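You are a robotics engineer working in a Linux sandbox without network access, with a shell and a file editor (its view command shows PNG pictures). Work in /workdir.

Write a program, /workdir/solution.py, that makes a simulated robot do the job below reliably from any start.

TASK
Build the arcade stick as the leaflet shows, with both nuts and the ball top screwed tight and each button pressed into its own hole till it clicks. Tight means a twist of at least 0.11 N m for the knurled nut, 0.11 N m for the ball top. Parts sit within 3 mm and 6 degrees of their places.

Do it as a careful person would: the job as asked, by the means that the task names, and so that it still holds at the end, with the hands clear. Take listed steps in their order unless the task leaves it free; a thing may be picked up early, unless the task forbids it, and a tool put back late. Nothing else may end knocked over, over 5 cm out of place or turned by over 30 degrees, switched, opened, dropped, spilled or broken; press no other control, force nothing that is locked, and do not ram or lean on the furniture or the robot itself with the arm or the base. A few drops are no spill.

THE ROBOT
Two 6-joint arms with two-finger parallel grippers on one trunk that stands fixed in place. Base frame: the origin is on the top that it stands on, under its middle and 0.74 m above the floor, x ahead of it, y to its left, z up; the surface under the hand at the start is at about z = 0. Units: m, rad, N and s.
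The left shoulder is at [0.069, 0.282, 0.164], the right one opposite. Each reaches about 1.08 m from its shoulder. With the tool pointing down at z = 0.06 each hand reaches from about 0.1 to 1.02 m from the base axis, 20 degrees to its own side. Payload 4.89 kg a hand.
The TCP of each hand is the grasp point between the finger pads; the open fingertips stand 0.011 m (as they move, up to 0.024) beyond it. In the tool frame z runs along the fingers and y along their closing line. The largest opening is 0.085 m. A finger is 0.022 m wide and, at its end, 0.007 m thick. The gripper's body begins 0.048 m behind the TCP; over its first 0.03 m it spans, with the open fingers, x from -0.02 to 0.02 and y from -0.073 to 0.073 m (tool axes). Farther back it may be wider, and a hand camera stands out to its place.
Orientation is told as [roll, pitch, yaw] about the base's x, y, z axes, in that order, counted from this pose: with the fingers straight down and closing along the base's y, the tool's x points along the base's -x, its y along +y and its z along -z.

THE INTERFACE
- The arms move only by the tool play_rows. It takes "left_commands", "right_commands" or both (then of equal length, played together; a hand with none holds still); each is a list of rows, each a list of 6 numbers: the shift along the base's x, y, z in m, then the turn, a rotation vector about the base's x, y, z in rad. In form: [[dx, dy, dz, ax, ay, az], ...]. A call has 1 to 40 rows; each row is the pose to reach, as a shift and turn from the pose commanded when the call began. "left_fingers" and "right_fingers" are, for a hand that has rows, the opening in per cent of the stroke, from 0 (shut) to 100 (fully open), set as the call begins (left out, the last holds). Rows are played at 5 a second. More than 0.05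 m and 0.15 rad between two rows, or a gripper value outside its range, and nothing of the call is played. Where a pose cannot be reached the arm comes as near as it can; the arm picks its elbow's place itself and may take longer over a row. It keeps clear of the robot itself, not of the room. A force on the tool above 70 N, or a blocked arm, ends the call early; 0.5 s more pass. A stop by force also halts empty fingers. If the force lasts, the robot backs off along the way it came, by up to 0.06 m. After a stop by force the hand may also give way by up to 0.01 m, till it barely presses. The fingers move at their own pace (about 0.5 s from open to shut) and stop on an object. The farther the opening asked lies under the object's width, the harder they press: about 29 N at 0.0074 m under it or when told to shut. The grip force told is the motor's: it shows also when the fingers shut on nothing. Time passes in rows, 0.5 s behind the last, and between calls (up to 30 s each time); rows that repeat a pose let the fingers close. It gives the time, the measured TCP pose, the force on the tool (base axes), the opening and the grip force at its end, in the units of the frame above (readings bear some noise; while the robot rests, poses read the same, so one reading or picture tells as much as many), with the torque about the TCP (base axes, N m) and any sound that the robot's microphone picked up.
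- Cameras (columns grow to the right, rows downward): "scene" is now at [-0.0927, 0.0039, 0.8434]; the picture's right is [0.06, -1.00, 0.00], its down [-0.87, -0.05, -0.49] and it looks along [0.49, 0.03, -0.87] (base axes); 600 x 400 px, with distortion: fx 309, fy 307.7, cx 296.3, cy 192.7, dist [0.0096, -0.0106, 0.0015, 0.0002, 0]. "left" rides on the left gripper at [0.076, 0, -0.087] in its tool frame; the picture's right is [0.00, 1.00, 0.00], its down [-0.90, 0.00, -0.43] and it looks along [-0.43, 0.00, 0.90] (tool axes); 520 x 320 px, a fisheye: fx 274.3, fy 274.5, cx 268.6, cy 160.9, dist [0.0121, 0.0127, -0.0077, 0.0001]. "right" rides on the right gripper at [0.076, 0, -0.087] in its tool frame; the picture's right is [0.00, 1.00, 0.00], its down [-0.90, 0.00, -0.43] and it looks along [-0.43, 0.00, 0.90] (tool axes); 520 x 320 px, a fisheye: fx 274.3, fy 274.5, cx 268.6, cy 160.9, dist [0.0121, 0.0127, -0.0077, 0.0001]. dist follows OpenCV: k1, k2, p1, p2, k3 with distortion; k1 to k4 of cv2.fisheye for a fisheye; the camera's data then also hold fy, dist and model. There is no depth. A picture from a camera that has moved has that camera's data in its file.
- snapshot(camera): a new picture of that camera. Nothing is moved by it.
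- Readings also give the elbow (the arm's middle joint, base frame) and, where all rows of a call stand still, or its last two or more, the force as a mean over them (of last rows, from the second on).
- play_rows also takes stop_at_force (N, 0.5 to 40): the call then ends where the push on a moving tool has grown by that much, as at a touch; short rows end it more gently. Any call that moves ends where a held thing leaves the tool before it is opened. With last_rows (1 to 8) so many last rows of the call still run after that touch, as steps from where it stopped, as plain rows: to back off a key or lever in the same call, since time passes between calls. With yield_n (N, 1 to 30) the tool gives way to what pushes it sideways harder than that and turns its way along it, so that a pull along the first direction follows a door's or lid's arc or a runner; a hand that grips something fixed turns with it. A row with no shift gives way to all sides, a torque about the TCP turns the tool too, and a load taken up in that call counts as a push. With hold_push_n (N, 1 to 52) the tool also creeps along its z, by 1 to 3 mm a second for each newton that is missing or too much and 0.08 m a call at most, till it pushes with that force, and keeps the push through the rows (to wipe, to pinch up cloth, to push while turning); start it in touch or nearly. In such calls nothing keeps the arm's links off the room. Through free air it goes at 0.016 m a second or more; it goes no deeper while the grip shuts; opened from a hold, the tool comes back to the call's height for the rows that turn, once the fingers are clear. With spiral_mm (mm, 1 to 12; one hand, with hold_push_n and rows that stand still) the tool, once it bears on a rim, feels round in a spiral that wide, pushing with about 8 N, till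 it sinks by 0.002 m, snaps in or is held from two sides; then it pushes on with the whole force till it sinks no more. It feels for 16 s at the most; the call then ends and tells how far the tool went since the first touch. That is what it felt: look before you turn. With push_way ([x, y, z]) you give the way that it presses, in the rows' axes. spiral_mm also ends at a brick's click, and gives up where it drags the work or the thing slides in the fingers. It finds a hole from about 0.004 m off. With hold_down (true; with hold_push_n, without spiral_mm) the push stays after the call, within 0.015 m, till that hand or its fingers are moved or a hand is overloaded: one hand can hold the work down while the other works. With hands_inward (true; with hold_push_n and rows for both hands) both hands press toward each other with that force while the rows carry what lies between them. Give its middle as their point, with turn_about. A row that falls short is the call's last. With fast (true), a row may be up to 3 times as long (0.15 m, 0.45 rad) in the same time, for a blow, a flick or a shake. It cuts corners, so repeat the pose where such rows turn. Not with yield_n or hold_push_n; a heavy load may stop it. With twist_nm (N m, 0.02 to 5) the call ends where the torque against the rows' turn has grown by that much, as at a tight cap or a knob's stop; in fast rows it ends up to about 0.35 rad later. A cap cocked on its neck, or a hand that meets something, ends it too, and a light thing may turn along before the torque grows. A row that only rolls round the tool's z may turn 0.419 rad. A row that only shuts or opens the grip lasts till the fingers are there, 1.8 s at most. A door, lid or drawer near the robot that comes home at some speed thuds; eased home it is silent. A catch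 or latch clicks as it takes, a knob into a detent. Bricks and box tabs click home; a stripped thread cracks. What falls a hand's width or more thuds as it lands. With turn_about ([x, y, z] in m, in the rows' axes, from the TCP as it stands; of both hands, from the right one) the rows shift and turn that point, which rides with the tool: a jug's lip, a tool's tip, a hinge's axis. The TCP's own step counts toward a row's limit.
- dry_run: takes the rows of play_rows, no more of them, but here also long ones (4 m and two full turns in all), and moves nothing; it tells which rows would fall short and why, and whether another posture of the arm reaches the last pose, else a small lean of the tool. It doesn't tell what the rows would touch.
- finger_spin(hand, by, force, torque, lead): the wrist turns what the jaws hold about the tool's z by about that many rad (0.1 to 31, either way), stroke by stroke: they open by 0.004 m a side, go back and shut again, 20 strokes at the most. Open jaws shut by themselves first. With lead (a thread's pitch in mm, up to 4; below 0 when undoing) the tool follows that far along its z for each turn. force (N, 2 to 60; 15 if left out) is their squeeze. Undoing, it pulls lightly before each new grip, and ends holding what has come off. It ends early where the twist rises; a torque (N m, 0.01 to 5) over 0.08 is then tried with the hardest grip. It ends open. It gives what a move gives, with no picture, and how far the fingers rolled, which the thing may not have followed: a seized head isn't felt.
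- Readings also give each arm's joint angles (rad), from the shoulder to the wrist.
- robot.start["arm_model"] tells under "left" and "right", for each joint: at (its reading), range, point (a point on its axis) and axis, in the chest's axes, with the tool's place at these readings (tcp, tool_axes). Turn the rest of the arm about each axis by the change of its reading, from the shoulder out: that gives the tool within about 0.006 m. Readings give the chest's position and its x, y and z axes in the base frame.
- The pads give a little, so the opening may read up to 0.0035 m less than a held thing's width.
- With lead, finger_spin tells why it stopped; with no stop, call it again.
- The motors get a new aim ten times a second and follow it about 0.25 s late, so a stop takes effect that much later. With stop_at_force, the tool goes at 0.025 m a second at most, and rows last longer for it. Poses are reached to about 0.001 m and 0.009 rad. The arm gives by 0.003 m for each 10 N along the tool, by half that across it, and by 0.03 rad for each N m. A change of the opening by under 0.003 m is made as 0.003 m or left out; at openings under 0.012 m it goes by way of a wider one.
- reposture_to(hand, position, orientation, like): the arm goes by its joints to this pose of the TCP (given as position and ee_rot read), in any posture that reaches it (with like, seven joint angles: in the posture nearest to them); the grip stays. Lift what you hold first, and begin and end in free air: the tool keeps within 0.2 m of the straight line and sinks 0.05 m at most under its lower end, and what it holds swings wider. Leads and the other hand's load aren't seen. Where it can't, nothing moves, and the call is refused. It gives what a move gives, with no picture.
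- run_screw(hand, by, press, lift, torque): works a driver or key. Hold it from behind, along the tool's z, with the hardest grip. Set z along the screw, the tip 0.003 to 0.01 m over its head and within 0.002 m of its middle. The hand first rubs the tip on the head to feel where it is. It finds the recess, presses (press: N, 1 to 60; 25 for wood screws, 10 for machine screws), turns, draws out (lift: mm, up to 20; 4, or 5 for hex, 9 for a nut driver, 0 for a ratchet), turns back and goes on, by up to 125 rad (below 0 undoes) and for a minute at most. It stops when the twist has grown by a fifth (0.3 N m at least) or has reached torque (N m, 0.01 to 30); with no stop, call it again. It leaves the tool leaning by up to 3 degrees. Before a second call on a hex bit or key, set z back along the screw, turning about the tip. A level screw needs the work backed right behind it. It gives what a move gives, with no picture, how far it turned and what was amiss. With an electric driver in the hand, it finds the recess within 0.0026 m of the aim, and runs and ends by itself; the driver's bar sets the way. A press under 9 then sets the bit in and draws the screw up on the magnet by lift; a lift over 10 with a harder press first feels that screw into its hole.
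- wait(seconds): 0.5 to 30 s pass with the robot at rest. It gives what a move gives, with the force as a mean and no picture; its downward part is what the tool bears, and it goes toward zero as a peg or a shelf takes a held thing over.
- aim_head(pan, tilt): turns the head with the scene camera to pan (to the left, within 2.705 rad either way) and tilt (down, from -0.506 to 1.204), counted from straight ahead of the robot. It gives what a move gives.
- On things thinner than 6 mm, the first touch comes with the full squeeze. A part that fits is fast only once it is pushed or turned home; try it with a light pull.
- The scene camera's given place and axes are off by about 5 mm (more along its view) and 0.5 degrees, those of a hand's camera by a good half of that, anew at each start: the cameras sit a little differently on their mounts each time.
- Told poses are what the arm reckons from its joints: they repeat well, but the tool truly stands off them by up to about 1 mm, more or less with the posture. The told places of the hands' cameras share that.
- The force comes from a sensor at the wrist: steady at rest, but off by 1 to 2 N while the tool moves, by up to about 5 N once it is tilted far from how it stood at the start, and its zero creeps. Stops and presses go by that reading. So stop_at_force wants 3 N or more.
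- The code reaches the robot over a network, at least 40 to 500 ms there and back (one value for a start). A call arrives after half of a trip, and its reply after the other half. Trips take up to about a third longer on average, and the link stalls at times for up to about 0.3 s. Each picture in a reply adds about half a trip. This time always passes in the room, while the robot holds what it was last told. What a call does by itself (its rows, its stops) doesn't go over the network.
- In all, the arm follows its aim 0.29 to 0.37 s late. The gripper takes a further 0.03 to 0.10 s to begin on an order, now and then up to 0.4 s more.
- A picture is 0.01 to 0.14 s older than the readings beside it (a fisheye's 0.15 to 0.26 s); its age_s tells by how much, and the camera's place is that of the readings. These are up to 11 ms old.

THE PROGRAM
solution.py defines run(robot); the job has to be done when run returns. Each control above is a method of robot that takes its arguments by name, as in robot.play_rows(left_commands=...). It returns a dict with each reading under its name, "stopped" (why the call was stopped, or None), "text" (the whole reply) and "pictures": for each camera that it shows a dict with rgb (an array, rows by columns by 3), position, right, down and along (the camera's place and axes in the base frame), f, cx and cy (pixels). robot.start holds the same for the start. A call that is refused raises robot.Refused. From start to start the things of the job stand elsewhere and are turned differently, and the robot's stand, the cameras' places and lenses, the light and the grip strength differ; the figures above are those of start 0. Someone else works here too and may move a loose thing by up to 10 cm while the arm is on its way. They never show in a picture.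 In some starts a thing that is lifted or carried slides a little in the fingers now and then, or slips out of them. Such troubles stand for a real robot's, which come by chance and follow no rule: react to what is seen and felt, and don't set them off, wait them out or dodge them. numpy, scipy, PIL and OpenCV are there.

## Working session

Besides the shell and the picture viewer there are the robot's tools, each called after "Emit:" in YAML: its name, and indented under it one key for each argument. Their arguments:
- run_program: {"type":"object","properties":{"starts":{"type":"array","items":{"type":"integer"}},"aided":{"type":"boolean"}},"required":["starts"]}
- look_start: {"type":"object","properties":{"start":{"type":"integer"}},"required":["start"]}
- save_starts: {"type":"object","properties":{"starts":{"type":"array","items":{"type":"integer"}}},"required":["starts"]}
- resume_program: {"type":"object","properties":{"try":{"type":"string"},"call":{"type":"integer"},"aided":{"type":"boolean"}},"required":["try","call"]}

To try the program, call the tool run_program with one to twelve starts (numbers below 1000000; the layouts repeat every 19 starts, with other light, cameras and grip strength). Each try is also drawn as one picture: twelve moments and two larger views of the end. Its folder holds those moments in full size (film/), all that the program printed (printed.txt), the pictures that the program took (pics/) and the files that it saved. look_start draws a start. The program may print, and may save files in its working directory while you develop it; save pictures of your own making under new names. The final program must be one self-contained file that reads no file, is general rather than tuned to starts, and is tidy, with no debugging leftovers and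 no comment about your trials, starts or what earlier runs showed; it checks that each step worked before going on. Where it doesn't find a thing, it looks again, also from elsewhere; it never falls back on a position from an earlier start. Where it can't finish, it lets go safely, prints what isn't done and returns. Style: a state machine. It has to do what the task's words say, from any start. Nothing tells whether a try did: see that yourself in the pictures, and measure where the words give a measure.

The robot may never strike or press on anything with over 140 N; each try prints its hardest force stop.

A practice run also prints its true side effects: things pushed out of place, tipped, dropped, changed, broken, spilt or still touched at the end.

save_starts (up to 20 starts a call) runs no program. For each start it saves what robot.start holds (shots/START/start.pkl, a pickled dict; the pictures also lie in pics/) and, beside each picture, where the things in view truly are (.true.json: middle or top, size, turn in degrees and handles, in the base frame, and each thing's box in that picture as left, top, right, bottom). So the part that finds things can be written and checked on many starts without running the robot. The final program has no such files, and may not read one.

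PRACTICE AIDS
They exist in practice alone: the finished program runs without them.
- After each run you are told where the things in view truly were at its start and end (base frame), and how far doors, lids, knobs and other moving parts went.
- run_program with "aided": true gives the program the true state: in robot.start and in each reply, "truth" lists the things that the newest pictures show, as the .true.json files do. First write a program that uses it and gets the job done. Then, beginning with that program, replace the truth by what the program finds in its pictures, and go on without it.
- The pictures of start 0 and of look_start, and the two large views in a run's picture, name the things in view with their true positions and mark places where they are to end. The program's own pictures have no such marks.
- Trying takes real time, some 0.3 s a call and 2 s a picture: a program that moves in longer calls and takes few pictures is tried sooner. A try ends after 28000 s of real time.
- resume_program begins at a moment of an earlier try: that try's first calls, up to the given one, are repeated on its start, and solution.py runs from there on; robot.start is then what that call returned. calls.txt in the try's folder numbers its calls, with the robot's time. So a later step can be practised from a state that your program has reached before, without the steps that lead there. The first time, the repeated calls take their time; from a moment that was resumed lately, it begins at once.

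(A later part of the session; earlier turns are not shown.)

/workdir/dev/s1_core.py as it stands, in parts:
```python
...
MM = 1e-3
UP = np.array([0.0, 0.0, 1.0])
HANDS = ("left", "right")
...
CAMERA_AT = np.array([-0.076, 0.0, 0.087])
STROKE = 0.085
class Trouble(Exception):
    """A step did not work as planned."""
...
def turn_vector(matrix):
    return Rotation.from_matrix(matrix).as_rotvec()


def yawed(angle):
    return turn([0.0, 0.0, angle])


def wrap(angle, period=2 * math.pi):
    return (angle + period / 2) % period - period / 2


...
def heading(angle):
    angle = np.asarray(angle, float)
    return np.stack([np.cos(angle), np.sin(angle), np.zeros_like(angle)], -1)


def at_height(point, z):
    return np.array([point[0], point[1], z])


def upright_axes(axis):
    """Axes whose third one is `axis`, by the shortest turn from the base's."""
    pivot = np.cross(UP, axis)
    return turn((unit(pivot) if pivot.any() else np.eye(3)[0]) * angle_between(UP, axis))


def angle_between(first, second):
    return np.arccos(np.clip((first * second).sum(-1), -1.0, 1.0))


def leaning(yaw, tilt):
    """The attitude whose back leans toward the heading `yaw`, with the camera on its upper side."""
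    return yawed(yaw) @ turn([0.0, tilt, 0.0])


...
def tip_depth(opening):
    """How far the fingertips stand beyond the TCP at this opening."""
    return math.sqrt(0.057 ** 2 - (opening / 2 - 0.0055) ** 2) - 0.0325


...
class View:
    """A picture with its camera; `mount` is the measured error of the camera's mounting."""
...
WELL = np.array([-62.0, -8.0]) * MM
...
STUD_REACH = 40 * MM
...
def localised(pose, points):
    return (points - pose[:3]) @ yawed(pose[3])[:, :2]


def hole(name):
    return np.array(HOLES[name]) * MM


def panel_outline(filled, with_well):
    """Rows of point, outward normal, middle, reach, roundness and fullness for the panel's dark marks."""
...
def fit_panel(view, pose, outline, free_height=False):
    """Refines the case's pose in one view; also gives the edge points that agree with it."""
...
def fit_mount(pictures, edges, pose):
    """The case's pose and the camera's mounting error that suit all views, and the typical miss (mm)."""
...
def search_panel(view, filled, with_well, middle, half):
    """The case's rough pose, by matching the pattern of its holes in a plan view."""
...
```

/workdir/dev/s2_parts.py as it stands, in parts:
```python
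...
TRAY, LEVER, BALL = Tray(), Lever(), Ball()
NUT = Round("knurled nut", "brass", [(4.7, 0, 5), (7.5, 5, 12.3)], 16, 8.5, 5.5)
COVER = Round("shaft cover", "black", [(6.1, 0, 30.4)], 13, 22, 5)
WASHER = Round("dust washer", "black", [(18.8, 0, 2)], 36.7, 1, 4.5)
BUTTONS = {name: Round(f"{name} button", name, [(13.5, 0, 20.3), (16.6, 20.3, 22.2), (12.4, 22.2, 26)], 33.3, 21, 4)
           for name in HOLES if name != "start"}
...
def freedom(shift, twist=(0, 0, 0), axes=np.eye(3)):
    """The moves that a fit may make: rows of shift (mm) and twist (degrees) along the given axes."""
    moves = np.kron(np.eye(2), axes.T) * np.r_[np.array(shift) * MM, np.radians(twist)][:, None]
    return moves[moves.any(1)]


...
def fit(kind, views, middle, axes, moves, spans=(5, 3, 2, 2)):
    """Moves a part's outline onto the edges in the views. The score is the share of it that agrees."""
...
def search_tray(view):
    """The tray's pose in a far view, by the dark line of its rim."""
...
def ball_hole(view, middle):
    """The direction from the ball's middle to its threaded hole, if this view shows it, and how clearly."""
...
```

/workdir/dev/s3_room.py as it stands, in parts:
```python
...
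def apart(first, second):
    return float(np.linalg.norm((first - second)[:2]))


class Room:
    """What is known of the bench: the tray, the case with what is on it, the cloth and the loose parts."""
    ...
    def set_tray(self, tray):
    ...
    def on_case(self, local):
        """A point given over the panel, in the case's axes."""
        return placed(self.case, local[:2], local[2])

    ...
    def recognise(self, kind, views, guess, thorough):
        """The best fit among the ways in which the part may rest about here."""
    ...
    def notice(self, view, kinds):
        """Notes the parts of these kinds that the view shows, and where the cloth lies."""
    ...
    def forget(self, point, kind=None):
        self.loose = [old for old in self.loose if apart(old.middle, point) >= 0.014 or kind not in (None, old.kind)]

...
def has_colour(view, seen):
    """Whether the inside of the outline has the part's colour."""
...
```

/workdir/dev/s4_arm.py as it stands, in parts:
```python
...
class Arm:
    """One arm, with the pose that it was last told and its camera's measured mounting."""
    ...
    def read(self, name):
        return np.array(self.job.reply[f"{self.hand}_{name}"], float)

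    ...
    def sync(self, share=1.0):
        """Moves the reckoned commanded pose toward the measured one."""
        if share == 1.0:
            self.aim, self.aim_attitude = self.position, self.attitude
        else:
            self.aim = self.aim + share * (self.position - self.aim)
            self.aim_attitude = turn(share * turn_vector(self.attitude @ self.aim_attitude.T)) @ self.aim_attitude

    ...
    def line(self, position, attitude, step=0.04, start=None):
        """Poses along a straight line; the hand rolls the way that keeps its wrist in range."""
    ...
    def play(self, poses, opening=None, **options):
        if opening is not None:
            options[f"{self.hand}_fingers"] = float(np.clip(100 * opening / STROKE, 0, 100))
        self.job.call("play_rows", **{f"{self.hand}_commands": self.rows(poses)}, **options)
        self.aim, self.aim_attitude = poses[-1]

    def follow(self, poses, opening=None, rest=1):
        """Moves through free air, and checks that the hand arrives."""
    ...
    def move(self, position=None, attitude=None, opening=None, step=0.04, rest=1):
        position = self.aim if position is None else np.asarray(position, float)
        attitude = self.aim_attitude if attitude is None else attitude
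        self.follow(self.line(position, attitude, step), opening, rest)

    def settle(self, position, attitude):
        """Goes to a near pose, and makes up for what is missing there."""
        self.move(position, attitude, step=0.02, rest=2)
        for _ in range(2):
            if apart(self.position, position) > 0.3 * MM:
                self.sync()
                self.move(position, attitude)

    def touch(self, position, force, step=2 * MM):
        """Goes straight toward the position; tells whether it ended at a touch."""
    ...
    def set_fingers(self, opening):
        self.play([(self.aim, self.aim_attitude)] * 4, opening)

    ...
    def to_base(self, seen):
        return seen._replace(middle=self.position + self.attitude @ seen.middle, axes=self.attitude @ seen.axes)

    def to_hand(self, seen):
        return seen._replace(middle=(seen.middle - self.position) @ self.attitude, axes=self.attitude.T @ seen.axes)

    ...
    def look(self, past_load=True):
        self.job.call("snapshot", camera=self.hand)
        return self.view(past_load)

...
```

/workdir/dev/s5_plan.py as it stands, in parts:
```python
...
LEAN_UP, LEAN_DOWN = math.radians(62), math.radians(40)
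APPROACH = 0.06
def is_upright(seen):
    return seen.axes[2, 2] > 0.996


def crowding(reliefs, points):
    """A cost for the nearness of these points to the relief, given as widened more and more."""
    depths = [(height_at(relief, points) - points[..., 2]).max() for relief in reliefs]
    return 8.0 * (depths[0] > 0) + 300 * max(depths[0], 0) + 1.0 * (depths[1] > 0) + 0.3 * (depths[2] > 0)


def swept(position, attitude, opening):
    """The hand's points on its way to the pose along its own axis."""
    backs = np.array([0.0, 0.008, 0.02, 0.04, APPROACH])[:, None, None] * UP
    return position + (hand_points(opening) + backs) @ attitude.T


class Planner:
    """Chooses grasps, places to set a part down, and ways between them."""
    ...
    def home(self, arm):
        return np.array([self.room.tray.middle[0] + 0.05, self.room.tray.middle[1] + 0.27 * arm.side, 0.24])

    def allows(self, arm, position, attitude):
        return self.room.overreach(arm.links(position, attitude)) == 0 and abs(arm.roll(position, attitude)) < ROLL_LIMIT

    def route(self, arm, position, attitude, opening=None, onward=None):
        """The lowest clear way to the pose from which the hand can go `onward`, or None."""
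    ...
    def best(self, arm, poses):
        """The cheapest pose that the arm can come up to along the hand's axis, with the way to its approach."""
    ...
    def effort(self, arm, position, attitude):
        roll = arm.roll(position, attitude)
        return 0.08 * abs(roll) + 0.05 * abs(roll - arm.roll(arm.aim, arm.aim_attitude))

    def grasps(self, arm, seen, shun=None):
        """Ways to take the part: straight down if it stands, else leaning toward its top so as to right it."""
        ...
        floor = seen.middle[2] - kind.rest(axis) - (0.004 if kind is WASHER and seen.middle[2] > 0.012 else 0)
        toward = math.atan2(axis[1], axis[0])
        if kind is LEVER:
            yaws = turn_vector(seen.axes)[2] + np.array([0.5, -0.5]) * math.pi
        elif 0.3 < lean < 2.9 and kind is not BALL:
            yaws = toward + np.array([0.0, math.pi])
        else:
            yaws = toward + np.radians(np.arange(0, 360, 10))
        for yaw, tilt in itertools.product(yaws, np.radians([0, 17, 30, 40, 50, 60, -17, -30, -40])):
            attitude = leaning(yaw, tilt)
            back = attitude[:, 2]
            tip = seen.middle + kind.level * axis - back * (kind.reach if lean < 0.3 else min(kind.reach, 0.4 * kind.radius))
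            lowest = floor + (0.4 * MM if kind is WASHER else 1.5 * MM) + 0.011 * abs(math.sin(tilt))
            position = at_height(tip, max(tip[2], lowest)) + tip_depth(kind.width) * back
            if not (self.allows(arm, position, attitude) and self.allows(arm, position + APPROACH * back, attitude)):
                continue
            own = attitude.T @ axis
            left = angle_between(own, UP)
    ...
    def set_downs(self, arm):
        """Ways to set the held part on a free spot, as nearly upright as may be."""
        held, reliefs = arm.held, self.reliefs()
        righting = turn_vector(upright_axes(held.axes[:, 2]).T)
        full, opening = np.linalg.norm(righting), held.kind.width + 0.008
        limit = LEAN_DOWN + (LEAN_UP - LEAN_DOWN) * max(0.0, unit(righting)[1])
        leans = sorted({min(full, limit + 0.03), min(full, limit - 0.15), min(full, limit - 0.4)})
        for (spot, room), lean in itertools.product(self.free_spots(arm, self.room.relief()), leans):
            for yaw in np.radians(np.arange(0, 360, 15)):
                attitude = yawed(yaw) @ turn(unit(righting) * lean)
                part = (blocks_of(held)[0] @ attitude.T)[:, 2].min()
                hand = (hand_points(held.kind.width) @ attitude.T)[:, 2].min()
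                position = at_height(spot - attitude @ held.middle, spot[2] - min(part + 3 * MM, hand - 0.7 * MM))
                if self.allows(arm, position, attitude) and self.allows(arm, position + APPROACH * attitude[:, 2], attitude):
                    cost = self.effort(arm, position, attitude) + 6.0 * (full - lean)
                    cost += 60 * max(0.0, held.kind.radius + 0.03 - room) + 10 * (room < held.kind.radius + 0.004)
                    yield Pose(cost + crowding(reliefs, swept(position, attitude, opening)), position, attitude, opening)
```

```bash
cd /workdir; python3 - <<'E'
s=open('dev/s5_plan.py').read()
s=s.replace('''        for yaw, tilt in itertools.product(yaws, np.radians([0, 17, 30, 40, 50, 60, -17, -30, -40])):
''','''        tilts = np.radians([0, 17, 30, 40, 50, 60, -17, -30, -40])
        for yaw, tilt in itertools.product(yaws, np.r_[tilts, lean] if 0.05 < lean < LEAN_UP else tilts):
''')
s=s.replace("leans = sorted({min(full,","leans = sorted({0.0, min(full,")
s=s.replace('''                    cost += 60 * max(''','''                    cost += 700 * max(0.0, part - hand - 2 * MM)
                    cost += 60 * max(''')
open('dev/s5_plan.py','w').write(s)
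E
cat > dev/s6_job.py <<'E'


# ---------------------------------------------------------------- the job

# Heights are those of the part's foot over the panel, in mm: where it meets the top of what it goes on or
# in, how low it must get in the fingers and how low it may, and where it ends. `lead` is its thread's pitch.
Step = namedtuple("Step", "kind hole spot entry inside lowest seat lead")
STEPS = ([Step(LEVER, None, WELL, 0, -27.5, -33, -29.5, 0)]
         + [Step(NUT, None, WELL + [0, reach], 9, 8, 4, 2.5, 0.7) for reach in (-STUD_REACH, STUD_REACH)]
         + [Step(COVER, None, None, 44, 6, 0, 2.5, 0), Step(WASHER, None, None, 44, 9, 3, 2.5, 0),
            Step(BALL, None, None, 44, 42.2, 38, 35, 1.0)]
         + [Step(BUTTONS[name], name, hole(name), 0, -4, -6.5, -20, 0)
            for name in ("red", "yellow", "green", "start", "orange", "blue", "white")])
TIGHT = 0.16
BUTTON_TOP = 0.008
MOST_PUSH = 55.0
MOST_TROUBLES = 10

# Views of the case (yaw, height, tilt), and of the bench from the tray's middle (x, y to the side, yaw, tilt).
CASE_VIEWS = ((0.0, 0.14, 0.4), (1.0, 0.13, 0.0), (-0.6, 0.11, 0.0), (-2.2, 0.13, 0.0))
BENCH_VIEWS = ((0.12, 0.14, 0, 0.2), (0.12, 0.34, 0, 0.1), (-0.02, 0.36, 0, 0.35), (-0.06, 0.33, 0, 0.8),
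               (-0.06, 0.14, 0, 0.35))
OTHER_VIEWS = ((-0.05, 0.0, 0, 0.6), (0.12, 0.0, 0, 0.2), (0.20, 0.33, 0, -0.2), (0.12, 0.36, -1.57, 0.5),
               (-0.05, 0.36, -1.2, 0.6), (-0.13, 0.20, -0.9, 0.8), (0.0, 0.22, -1.57, 0.3), (-0.10, 0.42, -0.5, 0.9))
MEETING = np.array([0.40, 0.0, 0.26])


class Job:
    """The state machine. Each state does one thing, checks it, and returns the next state."""

    def __init__(self, robot):
        self.robot, self.reply, self.pictures = robot, dict(robot.start), dict(robot.start["pictures"])
        self.arms = [Arm(self, hand) for hand in HANDS]
        self.arm = self.room = self.planner = self.target = None
        self.steps, self.shaft, self.troubles = list(STEPS), WELL, 0

    def call(self, name, **arguments):
        try:
            reply = getattr(self.robot, name)(**arguments)
        except self.robot.Refused as refusal:
            raise Trouble(f"{name} was refused: {refusal}") from None
        self.reply = {**self.reply, "stopped": None, **reply}
        self.pictures.update(reply.get("pictures") or {})

    def run(self):
        state = self.orient
        while state:
            state = self.advance(state)

    def advance(self, state):
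        try:
            return state()
        except Trouble as trouble:
            print(f"{state.__name__}: {trouble}")
            self.troubles += 1
            return self.recover if self.troubles < MOST_TROUBLES else self.give_up

    # -- helpers

    @property
    def step(self):
        return self.steps[0]

    @property
    def wanted(self):
        return [step.kind for step in self.steps]

    def other(self, arm):
        return self.arms[arm is self.arms[0]]

    def go(self, arm, position, attitude, opening=None):
        way = self.planner.route(arm, position, attitude, opening)
        if way is None:
            raise Trouble(f"no way for the {arm.hand} arm")
        arm.follow(way, opening)

    def try_go(self, arm, position, attitude, opening=None):
        way = self.planner.allows(arm, position, attitude) and self.planner.route(arm, position, attitude, opening)
        if way:
            arm.follow(way, opening)
        return bool(way)

    def park(self, arm):
        if np.linalg.norm(arm.position - self.planner.home(arm)) > 0.01:
            self.go(arm, self.planner.home(arm), np.eye(3))

    def use(self, arm):
        self.park(self.other(arm))
        self.arm = arm

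    def scan(self, arm):
        view = arm.look()
        self.room.notice(view, self.wanted)
        return view

    def scan_from(self, arm, x, y, yaw, tilt):
        position = at_height(self.room.tray.middle + [x, y * arm.side, 0.0], 0.2)
        return self.scan(arm) if self.try_go(arm, position, leaning(yaw * arm.side, tilt), STROKE) else None

    def locate_case(self, view):
        """Measures the case anew, for it slides when worked on."""
        room = self.room
        outline = panel_outline(room.filled, not room.fitted)
        pose, edges = fit_panel(view, room.case, outline)
        if len(edges[0]) < 45:
            score, pose = search_panel(view, room.filled, not room.fitted, room.case, (0.26, 0.26))
            pose, edges = fit_panel(view, pose, outline)
            if score < 0.5 or len(edges[0]) < 45:
                raise Trouble("the case is not in sight")
        room.case = pose

    def spot(self, step):
        return self.shaft if step.spot is None else step.spot

    def seat(self, step):
        """Where the step's part belongs, in the case's axes."""
        return np.array([*self.spot(step), step.seat * MM + step.kind.foot])

    # -- states: getting to know the bench

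    def orient(self):
        """Finds the tray and the case with the head's camera."""
        view = View(self.pictures["scene"])
        tray = search_tray(view)
        score, case = search_panel(view, (), True, tray.middle, (0.3, 0.45))
        if tray.score < 0.45 or score < 0.7:
            for arm in self.arms:
                arm.move([0.45, 0.24 * arm.side, 0.30 + 0.02 * (self.troubles % 3)], np.eye(3))
            self.call("aim_head", pan=0.15 * (self.troubles % 3 - 1), tilt=1.05)
            self.call("snapshot", camera="scene")
            raise Trouble("the tray and the case are not both in sight")
        self.room = Room(tray, case, [arm.shoulder for arm in self.arms])
        self.planner = Planner(self.room)
        return self.calibrate

    def calibrate(self):
        """Measures how a hand's camera is mounted, on the case's holes."""
        arm = next(arm for arm in self.arms[::-1] if arm.mount is None)
        self.use(arm)
        pictures, edges, pose = [], [], self.room.case
        for yaw, height, tilt in CASE_VIEWS:
            position = at_height(pose, height) + (0.01 + 0.05 * tilt) * heading(yaw * arm.side)
            self.go(arm, position, leaning(yaw * arm.side, tilt), STROKE)
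            view = arm.look()
            rough = search_panel(view, (), True, pose, (0.26, 0.26) if not pictures else (0.17, 0.17))[1]
            pose, seen = fit_panel(view, rough, panel_outline((), True), free_height=True)
            if len(seen[0]) < 60:
                raise Trouble("the case is not in sight")
            pictures.append(view.picture)
            edges.append(seen)
        pose, mount, miss = fit_mount(pictures, edges, pose)
        if miss > 0.4:
            raise Trouble(f"the {arm.hand} camera's views of the case disagree")
        tray = self.room.tray
        self.room.set_tray(tray._replace(middle=tray.middle + at_height(pose - self.room.case, 0.0)))
        self.room.case, arm.mount = pose, mount
        return self.survey

    def survey(self):
        """Looks over the arm's half of the bench."""
        views = [view for view in (self.scan_from(self.arm, *place) for place in BENCH_VIEWS) if view]
        tray = self.room.tray
        if views:
            self.room.set_tray(fit(TRAY, views, tray.middle, tray.axes, freedom((8, 8, 0), (0, 0, 1)), (9, 6, 4, 2)))
        return self.next_step if self.other(self.arm).mount is not None else self.calibrate

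    # -- states: getting a part in hand

    def next_step(self):
        self.troubles = self.regrips = self.misses = 0
        self.refuted, self.lookouts, self.ball_axis, self.shun = [], None, UP, None
        return self.find if self.steps else self.finish

    def find(self):
        """Follows the best lead to the step's part, and measures the part from near by."""
        kind = self.step.kind
        leads = [lead for lead in self.room.leads(kind) if all(apart(lead.middle, old) > 0.01 for old in self.refuted)]
        if not leads or leads[0].score < 0.45:
            return self.search
        lead = self.target = leads[0]
        self.use(self.arms[bool(lead.middle[1] < self.room.tray.middle[1])] if not self.step.hole or True else None)
        seen = self.examine(lead)
        if seen is None:
            self.room.forget(lead.middle, kind)
            self.refuted.append(lead.middle)
            return self.find
        self.room.forget(lead.middle)
        self.room.loose.append(seen)
        self.target, self.lookouts = seen, None
        return self.pick

    def examine(self, lead):
        arm, kind = self.arm, lead.kind
        standing = lead if kind is LEVER else lead._replace(axes=np.eye(3))
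        grasp, way = self.planner.best(arm, self.planner.grasps(arm, standing, self.shun))
        before, views = way[-1][0], []
        for offset in ((0.045, 0, 0.01), (0.03, 0.03, 0.03), (0.03, -0.03, 0.03), (0, 0, 0.04)):
            if self.try_go(arm, before + grasp.attitude @ offset, grasp.attitude, grasp.opening):
                views.append(self.scan(arm))
                break
        self.go(arm, before, grasp.attitude, grasp.opening)
        views.append(self.scan(arm))
        near = [seen for seen in self.room.leads(kind) if apart(seen.middle, lead.middle) < 0.025]
        guess = self.room.recognise(kind, views[:1], near[0] if near else lead, False)
        rivals = [self.room.recognise(rival, views, guess, True) for rival in set(self.wanted) if rival.colour == kind.colour]
        seen = max(rivals, key=lambda seen: seen.score)
        if seen.kind is not kind or seen.score < 0.45 or not any(has_colour(view, seen) for view in views):
            return None
        if kind is BALL:
            way_in, clear = max((ball_hole(view, seen.middle) for view in views), key=lambda found: found[1])
            seen = seen._replace(axes=upright_axes(-way_in if clear > 0.3 else self.ball_axis))
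        return seen

    def search(self):
        """Looks from one more place: first about where the part was last, then all over the bench."""
        if self.lookouts is None:
            self.lookouts = []
            arms = [self.arm, self.other(self.arm)]
            if self.target and self.target.kind is self.step.kind:
                x, y, _ = self.target.middle - self.room.tray.middle
                self.lookouts = [(self.arm, x + dx, y * self.arm.side + dy, 0.0, tilt)
                                 for dx, dy, tilt in ((0.04, 0, 0.1), (-0.02, 0, 0.4), (0.04, -0.08, 0.1))]
            self.lookouts += [(arm, *place) for arm in arms for place in BENCH_VIEWS + OTHER_VIEWS]
        if not self.lookouts:
            self.lookouts, self.refuted = None, []
            self.troubles += 3
            raise Trouble(f"the {self.step.kind.name} is nowhere to be seen")
        arm, *place = self.lookouts.pop(0)
        self.use(arm)
        self.scan_from(arm, *place)
        return self.find

    def pick(self):
        """Takes the part, and checks that it is between the pads."""
        arm, seen = self.arm, self.target
        grasp, way = self.planner.best(arm, self.planner.grasps(arm, seen, self.shun))
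        far = np.linalg.norm(way[-1][0] - arm.aim) > 0.02 or np.trace(grasp.attitude.T @ arm.aim_attitude) < 2.9
        arm.follow(way, grasp.opening)
        if far and fit(seen.kind, [self.scan(arm)], seen.middle, seen.axes, freedom((2, 2, 0))).score < 0.3:
            raise Trouble(f"the {seen.kind.name} is no longer there")
        if arm.touch(grasp.position, 8, 4 * MM):
            raise Trouble(f"something is in the way to the {seen.kind.name}")
        arm.set_fingers(0.0)
        if abs(arm.width - seen.kind.width) > 3.5 * MM:
            raise Trouble(f"the fingers closed to {arm.width / MM:.1f} mm on the {seen.kind.name}")
        held = arm.to_hand(seen)
        arm.held = held._replace(middle=held.middle * [1, 0, 1])
        self.first_look = self.look_in_hand(arm.look(past_load=False))
        self.room.forget(seen.middle)
        arm.move(arm.aim + 0.05 * UP, step=0.02)
        return self.inspect if seen.kind is BALL else self.carry if is_upright(arm.held) else self.set_down

    def look_in_hand(self, view):
        arm, kind = self.arm, self.arm.held.kind
        held = arm.to_base(arm.held)
        moves = freedom((4, 0, 4 * (kind is LEVER)), (0, 8 * (kind is not BALL), 3 * (kind is LEVER)), arm.attitude)
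        return arm.to_hand(fit(kind, [view], held.middle, held.axes, moves, (12, 7, 4, 2, 2)))

    def inspect(self):
        """Shows the ball's underside to the other hand's camera, to see where its hole is."""
        arm, viewer = self.arm, self.other(self.arm)
        side = arm.side * math.pi / 2
        found = [ball_hole(arm.view(past_load=False), arm.to_base(self.first_look).middle)]
        found = []
        for attitude in (leaning(side, 1.1), leaning(-side, -0.35)):
            self.go(arm, MEETING - attitude @ arm.held.middle, attitude)
            if not found:
                facing = leaning(side, -1.0)
                self.go(viewer, MEETING + [0, -0.18 * arm.side, 0.01] - facing @ CAMERA_AT, facing, STROKE)
            for view in (viewer.look(), arm.look(past_load=False)):
                ball = fit(BALL, [view], arm.to_base(arm.held).middle, np.eye(3), freedom((4, 4, 4)), (12, 7, 4, 2, 2))
                way_in, clear = ball_hole(view, ball.middle)
                found.append((clear * (ball.score > 0.35), len(found), -way_in @ arm.attitude))
            if max(found)[0] > 0.3:
                break
        viewer.move(viewer.aim + [0, -0.06 * arm.side, 0.03])
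        self.park(viewer)
        clear, _, axis = max(found)
        self.hole_seen = clear > 0.3
        arm.held = arm.held._replace(axes=upright_axes(axis if self.hole_seen else UP))
        return self.carry if self.hole_seen and is_upright(arm.held) else self.set_down

    def set_down(self):
        """Stands the part on a free spot, to take it again squarely."""
        arm, kind = self.arm, self.arm.held.kind
        pose, way = self.planner.best(arm, self.planner.set_downs(arm))
        arm.follow(way)
        arm.move(pose.position + 0.012 * pose.attitude[:, 2], step=0.02)
        arm.touch(pose.position, 3)
        left = arm.to_base(arm.held)
        self.let_go(pose.opening)
        arm.move(pose.position + APPROACH * pose.attitude[:, 2], step=0.02)
        if kind is BALL:
            self.ball_axis = left.axes[:, 2] if left.axes[2, 2] < 0.9 else UP
            self.shun = None if self.hole_seen else pose.attitude[:, 1]
        self.room.loose.append(left._replace(score=0.9))
        self.refuted, self.regrips = [], self.regrips + 1
        if self.regrips > 6:
            raise Trouble(f"the {kind.name} will not stand")
        return self.find

    def let_go(self, opening):
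        self.arm.held = None
        self.arm.set_fingers(opening)

    # -- states: putting it in its place

    def working_attitude(self, step):
        """The hand's attitude over the step's place: across the case's length, or clear of what is on it."""
        arm, place = self.arm, self.room.on_case(self.seat(step))
        yaws = self.room.case[3] + (np.radians(np.arange(0, 360, 15)) if step.hole else np.array([0.5, -0.5]) * math.pi)
        reliefs, costs = self.planner.reliefs(), []
        for yaw in yaws:
            attitude, position = yawed(yaw), at_height(place, 0.088)
            cost = self.planner.effort(arm, position, attitude) + 20 * (not self.planner.allows(arm, position, attitude))
            if step.hole:
                cost += crowding(reliefs, swept(position, attitude, step.kind.width + 0.01))
            costs.append(cost)
        return yawed(yaws[np.argmin(costs)])

    def carry(self):
        """Brings the part over its place, and measures that place and the part in the hand."""
        arm, step = self.arm, self.step
        attitude = self.working_attitude(step)
        above = self.room.on_case([*self.spot(step), step.entry * MM + step.kind.foot + 0.02])
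        position = above - attitude @ arm.held.middle + attitude[:, 0] * (0.03 if step.hole else 0.0)
        while not self.try_go(arm, position, attitude):
            position = position + 0.015 * UP
            if position[2] > 0.22:
                raise Trouble(f"no way to the case for the {arm.hand} arm")
        self.locate_case(arm.look())
        self.now = self.look_in_hand(arm.view(past_load=False))
        return self.insert

    def insert(self):
        """Lowers the part onto or into its place, and checks by the depth that it went in."""
        arm, step, held = self.arm, self.step, self.arm.held
        attitude = arm.aim_attitude
        if step.kind is LEVER:
            own = turn_vector(attitude @ held.axes)[2] if False else math.atan2(*(attitude @ held.axes)[1::-1, 0])
            attitude = yawed(wrap(self.room.case[3] - own, math.pi)) @ attitude
        level = self.room.on_case([*self.spot(step), step.kind.foot]) - attitude @ held.middle
        arm.move(at_height(level, arm.aim[2]), attitude, rest=0)
        arm.settle(level + (step.entry + 4) * MM * UP, attitude)
        arm.touch(level + step.lowest * MM * UP, 4)
        if arm.position[2] > level[2] + step.inside * MM:
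            reached = (arm.position[2] - level[2]) / MM
            arm.move(at_height(arm.aim, level[2] + (step.entry + 10) * MM), step=0.01)
            raise Trouble(f"the {step.kind.name} stopped {reached - step.inside:.1f} mm short")
        return self.screw if step.lead else self.release

    def screw(self):
        """Turns the part on till it is tight."""
        arm, step, turned = self.arm, self.step, 0.0
        arm.held = None
        while turned < 70:
            self.call("finger_spin", hand=arm.hand, by=31, lead=step.lead, torque=TIGHT)
            arm.sync()
            turned += max(float(self.reply["fingers rolled"]), 3.0)
            if "rose to the torque" in self.reply["text"]:
                arm.move(arm.aim + 0.04 * UP, step=0.02)
                return self.verify
        raise Trouble(f"the {step.kind.name} does not get tight")

    def release(self):
        arm = self.arm
        self.let_go(self.step.kind.width + 0.008)
        arm.move(arm.aim + (0.015 if self.step.hole else 0.05) * UP, step=0.02)
        return self.press if self.step.hole else self.verify

    def press(self):
        """Presses the button with the shut fingertips, harder and harder, till it clicks."""
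        arm = self.arm
        top = self.room.on_case([*self.step.spot, BUTTON_TOP + tip_depth(0.0)])
        arm.move(opening=0.0, rest=3)
        arm.settle(top + 0.008 * UP, arm.aim_attitude)
        free, clicked = arm.read("contact_force"), False
        arm.touch(top - 0.003 * UP, 3)
        start = arm.aim
        while True:
            clicked = clicked or "snap" in self.reply["text"] or "click" in self.reply["text"]
            push = arm.read("contact_force") - free
            if clicked or push[2] > MOST_PUSH or self.reply["stopped"] and push[2] > 30 or arm.aim[2] < start[2] - 0.03:
                break
            arm.play([(arm.aim + at_height(push * 0.1 * MM, -2.5 * MM), arm.aim_attitude)], None)
        proud = arm.position[2] - top[2]
        arm.follow(arm.line(at_height(arm.aim, start[2] + 0.03), arm.aim_attitude, 0.01))
        if not clicked or abs(proud) > 2 * MM:
            raise Trouble(f"the {self.step.kind.name} did not click home ({proud / MM:.1f} mm proud)")
        return self.verify

    def verify(self):
        """Looks whether the part sits in its place."""
        arm, step, kind = self.arm, self.step, self.step.kind
        attitude = arm.aim_attitude if step.hole else self.working_attitude(step)
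        seat = self.room.on_case(self.seat(step))
        self.room.fitted.append((kind, self.seat(step)))
        self.room.filled |= {step.hole} - {None}
        self.go(arm, at_height(seat, 0.165 if kind is BALL else 0.135) + 0.03 * attitude[:, 0], attitude, STROKE)
        view = arm.look()
        self.locate_case(view)
        self.checked(view)
        self.steps.pop(0)
        return self.next_step

    def checked(self, view):
        step, kind = self.step, self.step.kind
        seat, axes = self.room.on_case(self.seat(step)), yawed(self.room.case[3])
        self.last = fit(kind, [view], seat, axes, freedom((2, 2, 0), (0, 0, 1 * (kind is LEVER))), (5, 3, 2))
        if kind in (LEVER, COVER) and self.last.score > 0.4:
            self.shaft = localised(self.room.case, self.last.middle)

    # -- states: trouble and the end

    def recover(self):
        """Gets the hand clear, and takes the work up again where that makes sense."""
        if self.room is None:
            return self.orient
        arm = self.arm
        arm.sync()
        if arm.held and abs(arm.width - arm.held.kind.width) > 3.5 * MM:
            self.target, arm.held = arm.to_base(arm.held), None
        if not arm.held and arm.width < 0.06:
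            arm.set_fingers(arm.width + 0.008)
        arm.move(arm.aim + 0.04 * arm.aim_attitude[:, 2] * (arm.aim[2] < 0.15), step=0.02)
        if any(arm.mount is None for arm in self.arms):
            return self.calibrate
        if not hasattr(self, "regrips"):
            return self.next_step
        return self.set_down if arm.held else self.find

    def give_up(self):
        print("Not done:", ", ".join(step.kind.name for step in self.steps))
        return None

    def finish(self):
        self.park(self.arm)
        print("The arcade stick is built.")
        return None


def run(robot):
    Job(robot).run()
E
cat > dev/s9_dev.py <<'E'


# ---- dev logging
import pickle, time, traceback
np.set_printoptions(precision=1, suppress=True, linewidth=200)
OPT = dict(nospin=False, stop=None, first=0)
#OPT
class Dev(Job):
    def __init__(self, robot):
        self.log, self.known, self.state = [], {}, ''
        self.out = open('log.txt', 'w')
        super().__init__(robot); self.note()
    def say(self, *a): print(*a, file=self.out, flush=True)
    def note(self):
        for t in self.reply.get('truth') or []:
            n = t['name']
            if 'nut' in n:
                k = [m for m in self.known if 'nut' in m]
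                near = [m for m in k if np.linalg.norm(np.array(self.known[m]['centre']) - t['centre']) < 0.03]
                self.known[near[0] if near else n + str(len(k))] = t; continue
            if n in self.known and np.linalg.norm(np.array(self.known[n]['centre']) - t['centre']) > 0.004 and not (self.steps and self.step.kind.name.split()[0] in n and self.state not in ('find', 'search', 'survey', 'calibrate')):
                self.say('   MOVED', n, self.known[n]['centre'], t['centre'], t.get('tilt'))
            self.known[n] = t
    def truth(self, seen):
        T = [t for t in self.reply.get('truth') or [] if seen.kind.name.split()[0] in t['name'].split() and ('button' in t['name']) == ('button' in seen.kind.name)]
        if not T: return None, None
        t = min(T, key=lambda t: np.linalg.norm(seen.middle - t['centre']))
        return np.array(t['centre']) - UP * (0.0043 if seen.kind is LEVER else 0.0012 if seen.kind is BALL and t['tilt'] < 10 else 0.001 if 'button' in t['name'] else 0), t
    def show(self, seen, base=None):
        m, t = self.truth(base or seen)
        return '%s %s ax %s s%.2f' % (seen.kind.name, seen.middle / MM, np.round(seen.axes[:, 2] * 100).astype(int), seen.score) + ('' if t is None else ' err %s tilt %s' % (((base or seen).middle - m) / MM, t['tilt']))
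    def call(self, name, **kw):
        super().call(name, **kw); self.calls = getattr(self, 'calls', 0) + 1
        extra = [x for x in self.reply['text'].split('\n') if x and not x.startswith(('left', 'right', 'chest', 'head', 'time', 'stops so', 'truth'))]
        if extra and name != 'snapshot':
            h = self.arm.hand if self.arm else 'left'
            self.say('   ', name, '; '.join(extra)[:230], 'z %.1f w %.1f F' % (self.reply[h + '_position'][2] / MM, self.reply[h + '_width'] / MM), np.array(self.reply[h + '_contact_force']))
        if name == 'snapshot':
            self.note(); cam = kw['camera']; a = self.arms[cam == 'right']
            self.log.append(dict(tag=self.state, kind=self.steps[0].kind.name if self.steps else '', hand=cam, pic=self.pictures[cam], pos=a.position, att=a.attitude, w=a.width, mount=a.mount, truth=self.reply.get('truth'),
                held=[(b.hand, b.position, b.attitude, b.held.middle, b.held.axes) for b in self.arms if b.held], case=self.room and self.room.case, tray=self.room and self.room.tray[1:3], t=self.reply['time']))
    def advance(self, state):
        self.state = n = state.__name__; t0 = time.process_time(); tr = self.troubles
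        if n == 'next_step' and OPT['first'] and len(self.steps) == len(STEPS): self.steps = [STEPS[i] for i in OPT['first']]
        if n == 'screw' and OPT['nospin']: state = self.release
        if n == OPT['stop']: return None
        nxt = super().advance(state); a = self.arm; info = ''
        if self.troubles > tr: info = 'TROUBLE'
        elif n == 'calibrate': info = 'mount %s case %s' % (a.mount * 1000, self.room.case * 1000)
        elif n == 'survey': info = 'tray %s ' % (self.room.tray.middle / MM) + ' '.join('%s%.2f' % (s.kind.name[:3], s.score) for s in self.room.loose)
        elif n == 'find' and nxt == self.pick: info = self.show(self.target)
        elif n == 'pick': info = 'w %.1f tilt %.0f held %s look %s s%.2f' % (a.width / MM, math.degrees(angle_between(a.attitude[:, 2], UP)), a.held.middle / MM, self.first_look.middle / MM, self.first_look.score)
        elif n == 'carry': info = 'w %.1f ' % (a.width / MM) + self.show(self.now, a.to_base(a.held))
        elif n == 'inspect': info = '%s ' % self.hole_seen + self.show(a.held, a.to_base(a.held))
        elif n == 'insert': info = 'z %.1f' % (a.position[2] / MM)
        elif n == 'verify': info = self.show(self.last) + ' off %s' % ((localised(self.room.case, self.last.middle) - self.room.fitted[-1][1][:2]) / MM)
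        if n != 'next_step': self.say('%d t%.0f p%d %s' % (self.calls if hasattr(self, 'calls') else 0, self.reply['time'], len(self.log), n), info)
        return nxt
def run(robot):
    job = Dev(robot)
    try: job.run()
    finally: pickle.dump(job.log, open('data.pkl', 'wb'))
E
cat > dev/build.sh <<'E'
#!/bin/sh
# build.sh            -> final;  build.sh dev "nospin=True" -> with logging
cd /workdir; cat dev/s1_core.py dev/s2_parts.py dev/s3_room.py dev/s4_arm.py dev/s5_plan.py dev/s6_job.py > solution.py
if [ "$1" = dev ]; then sed "s/^#OPT/OPT.update($2)/" dev/s9_dev.py >> solution.py; fi
python3 -m py_compile solution.py
E
chmod +x dev/build.sh; dev/build.sh dev "nospin=True"
```

```text
(no output)
```

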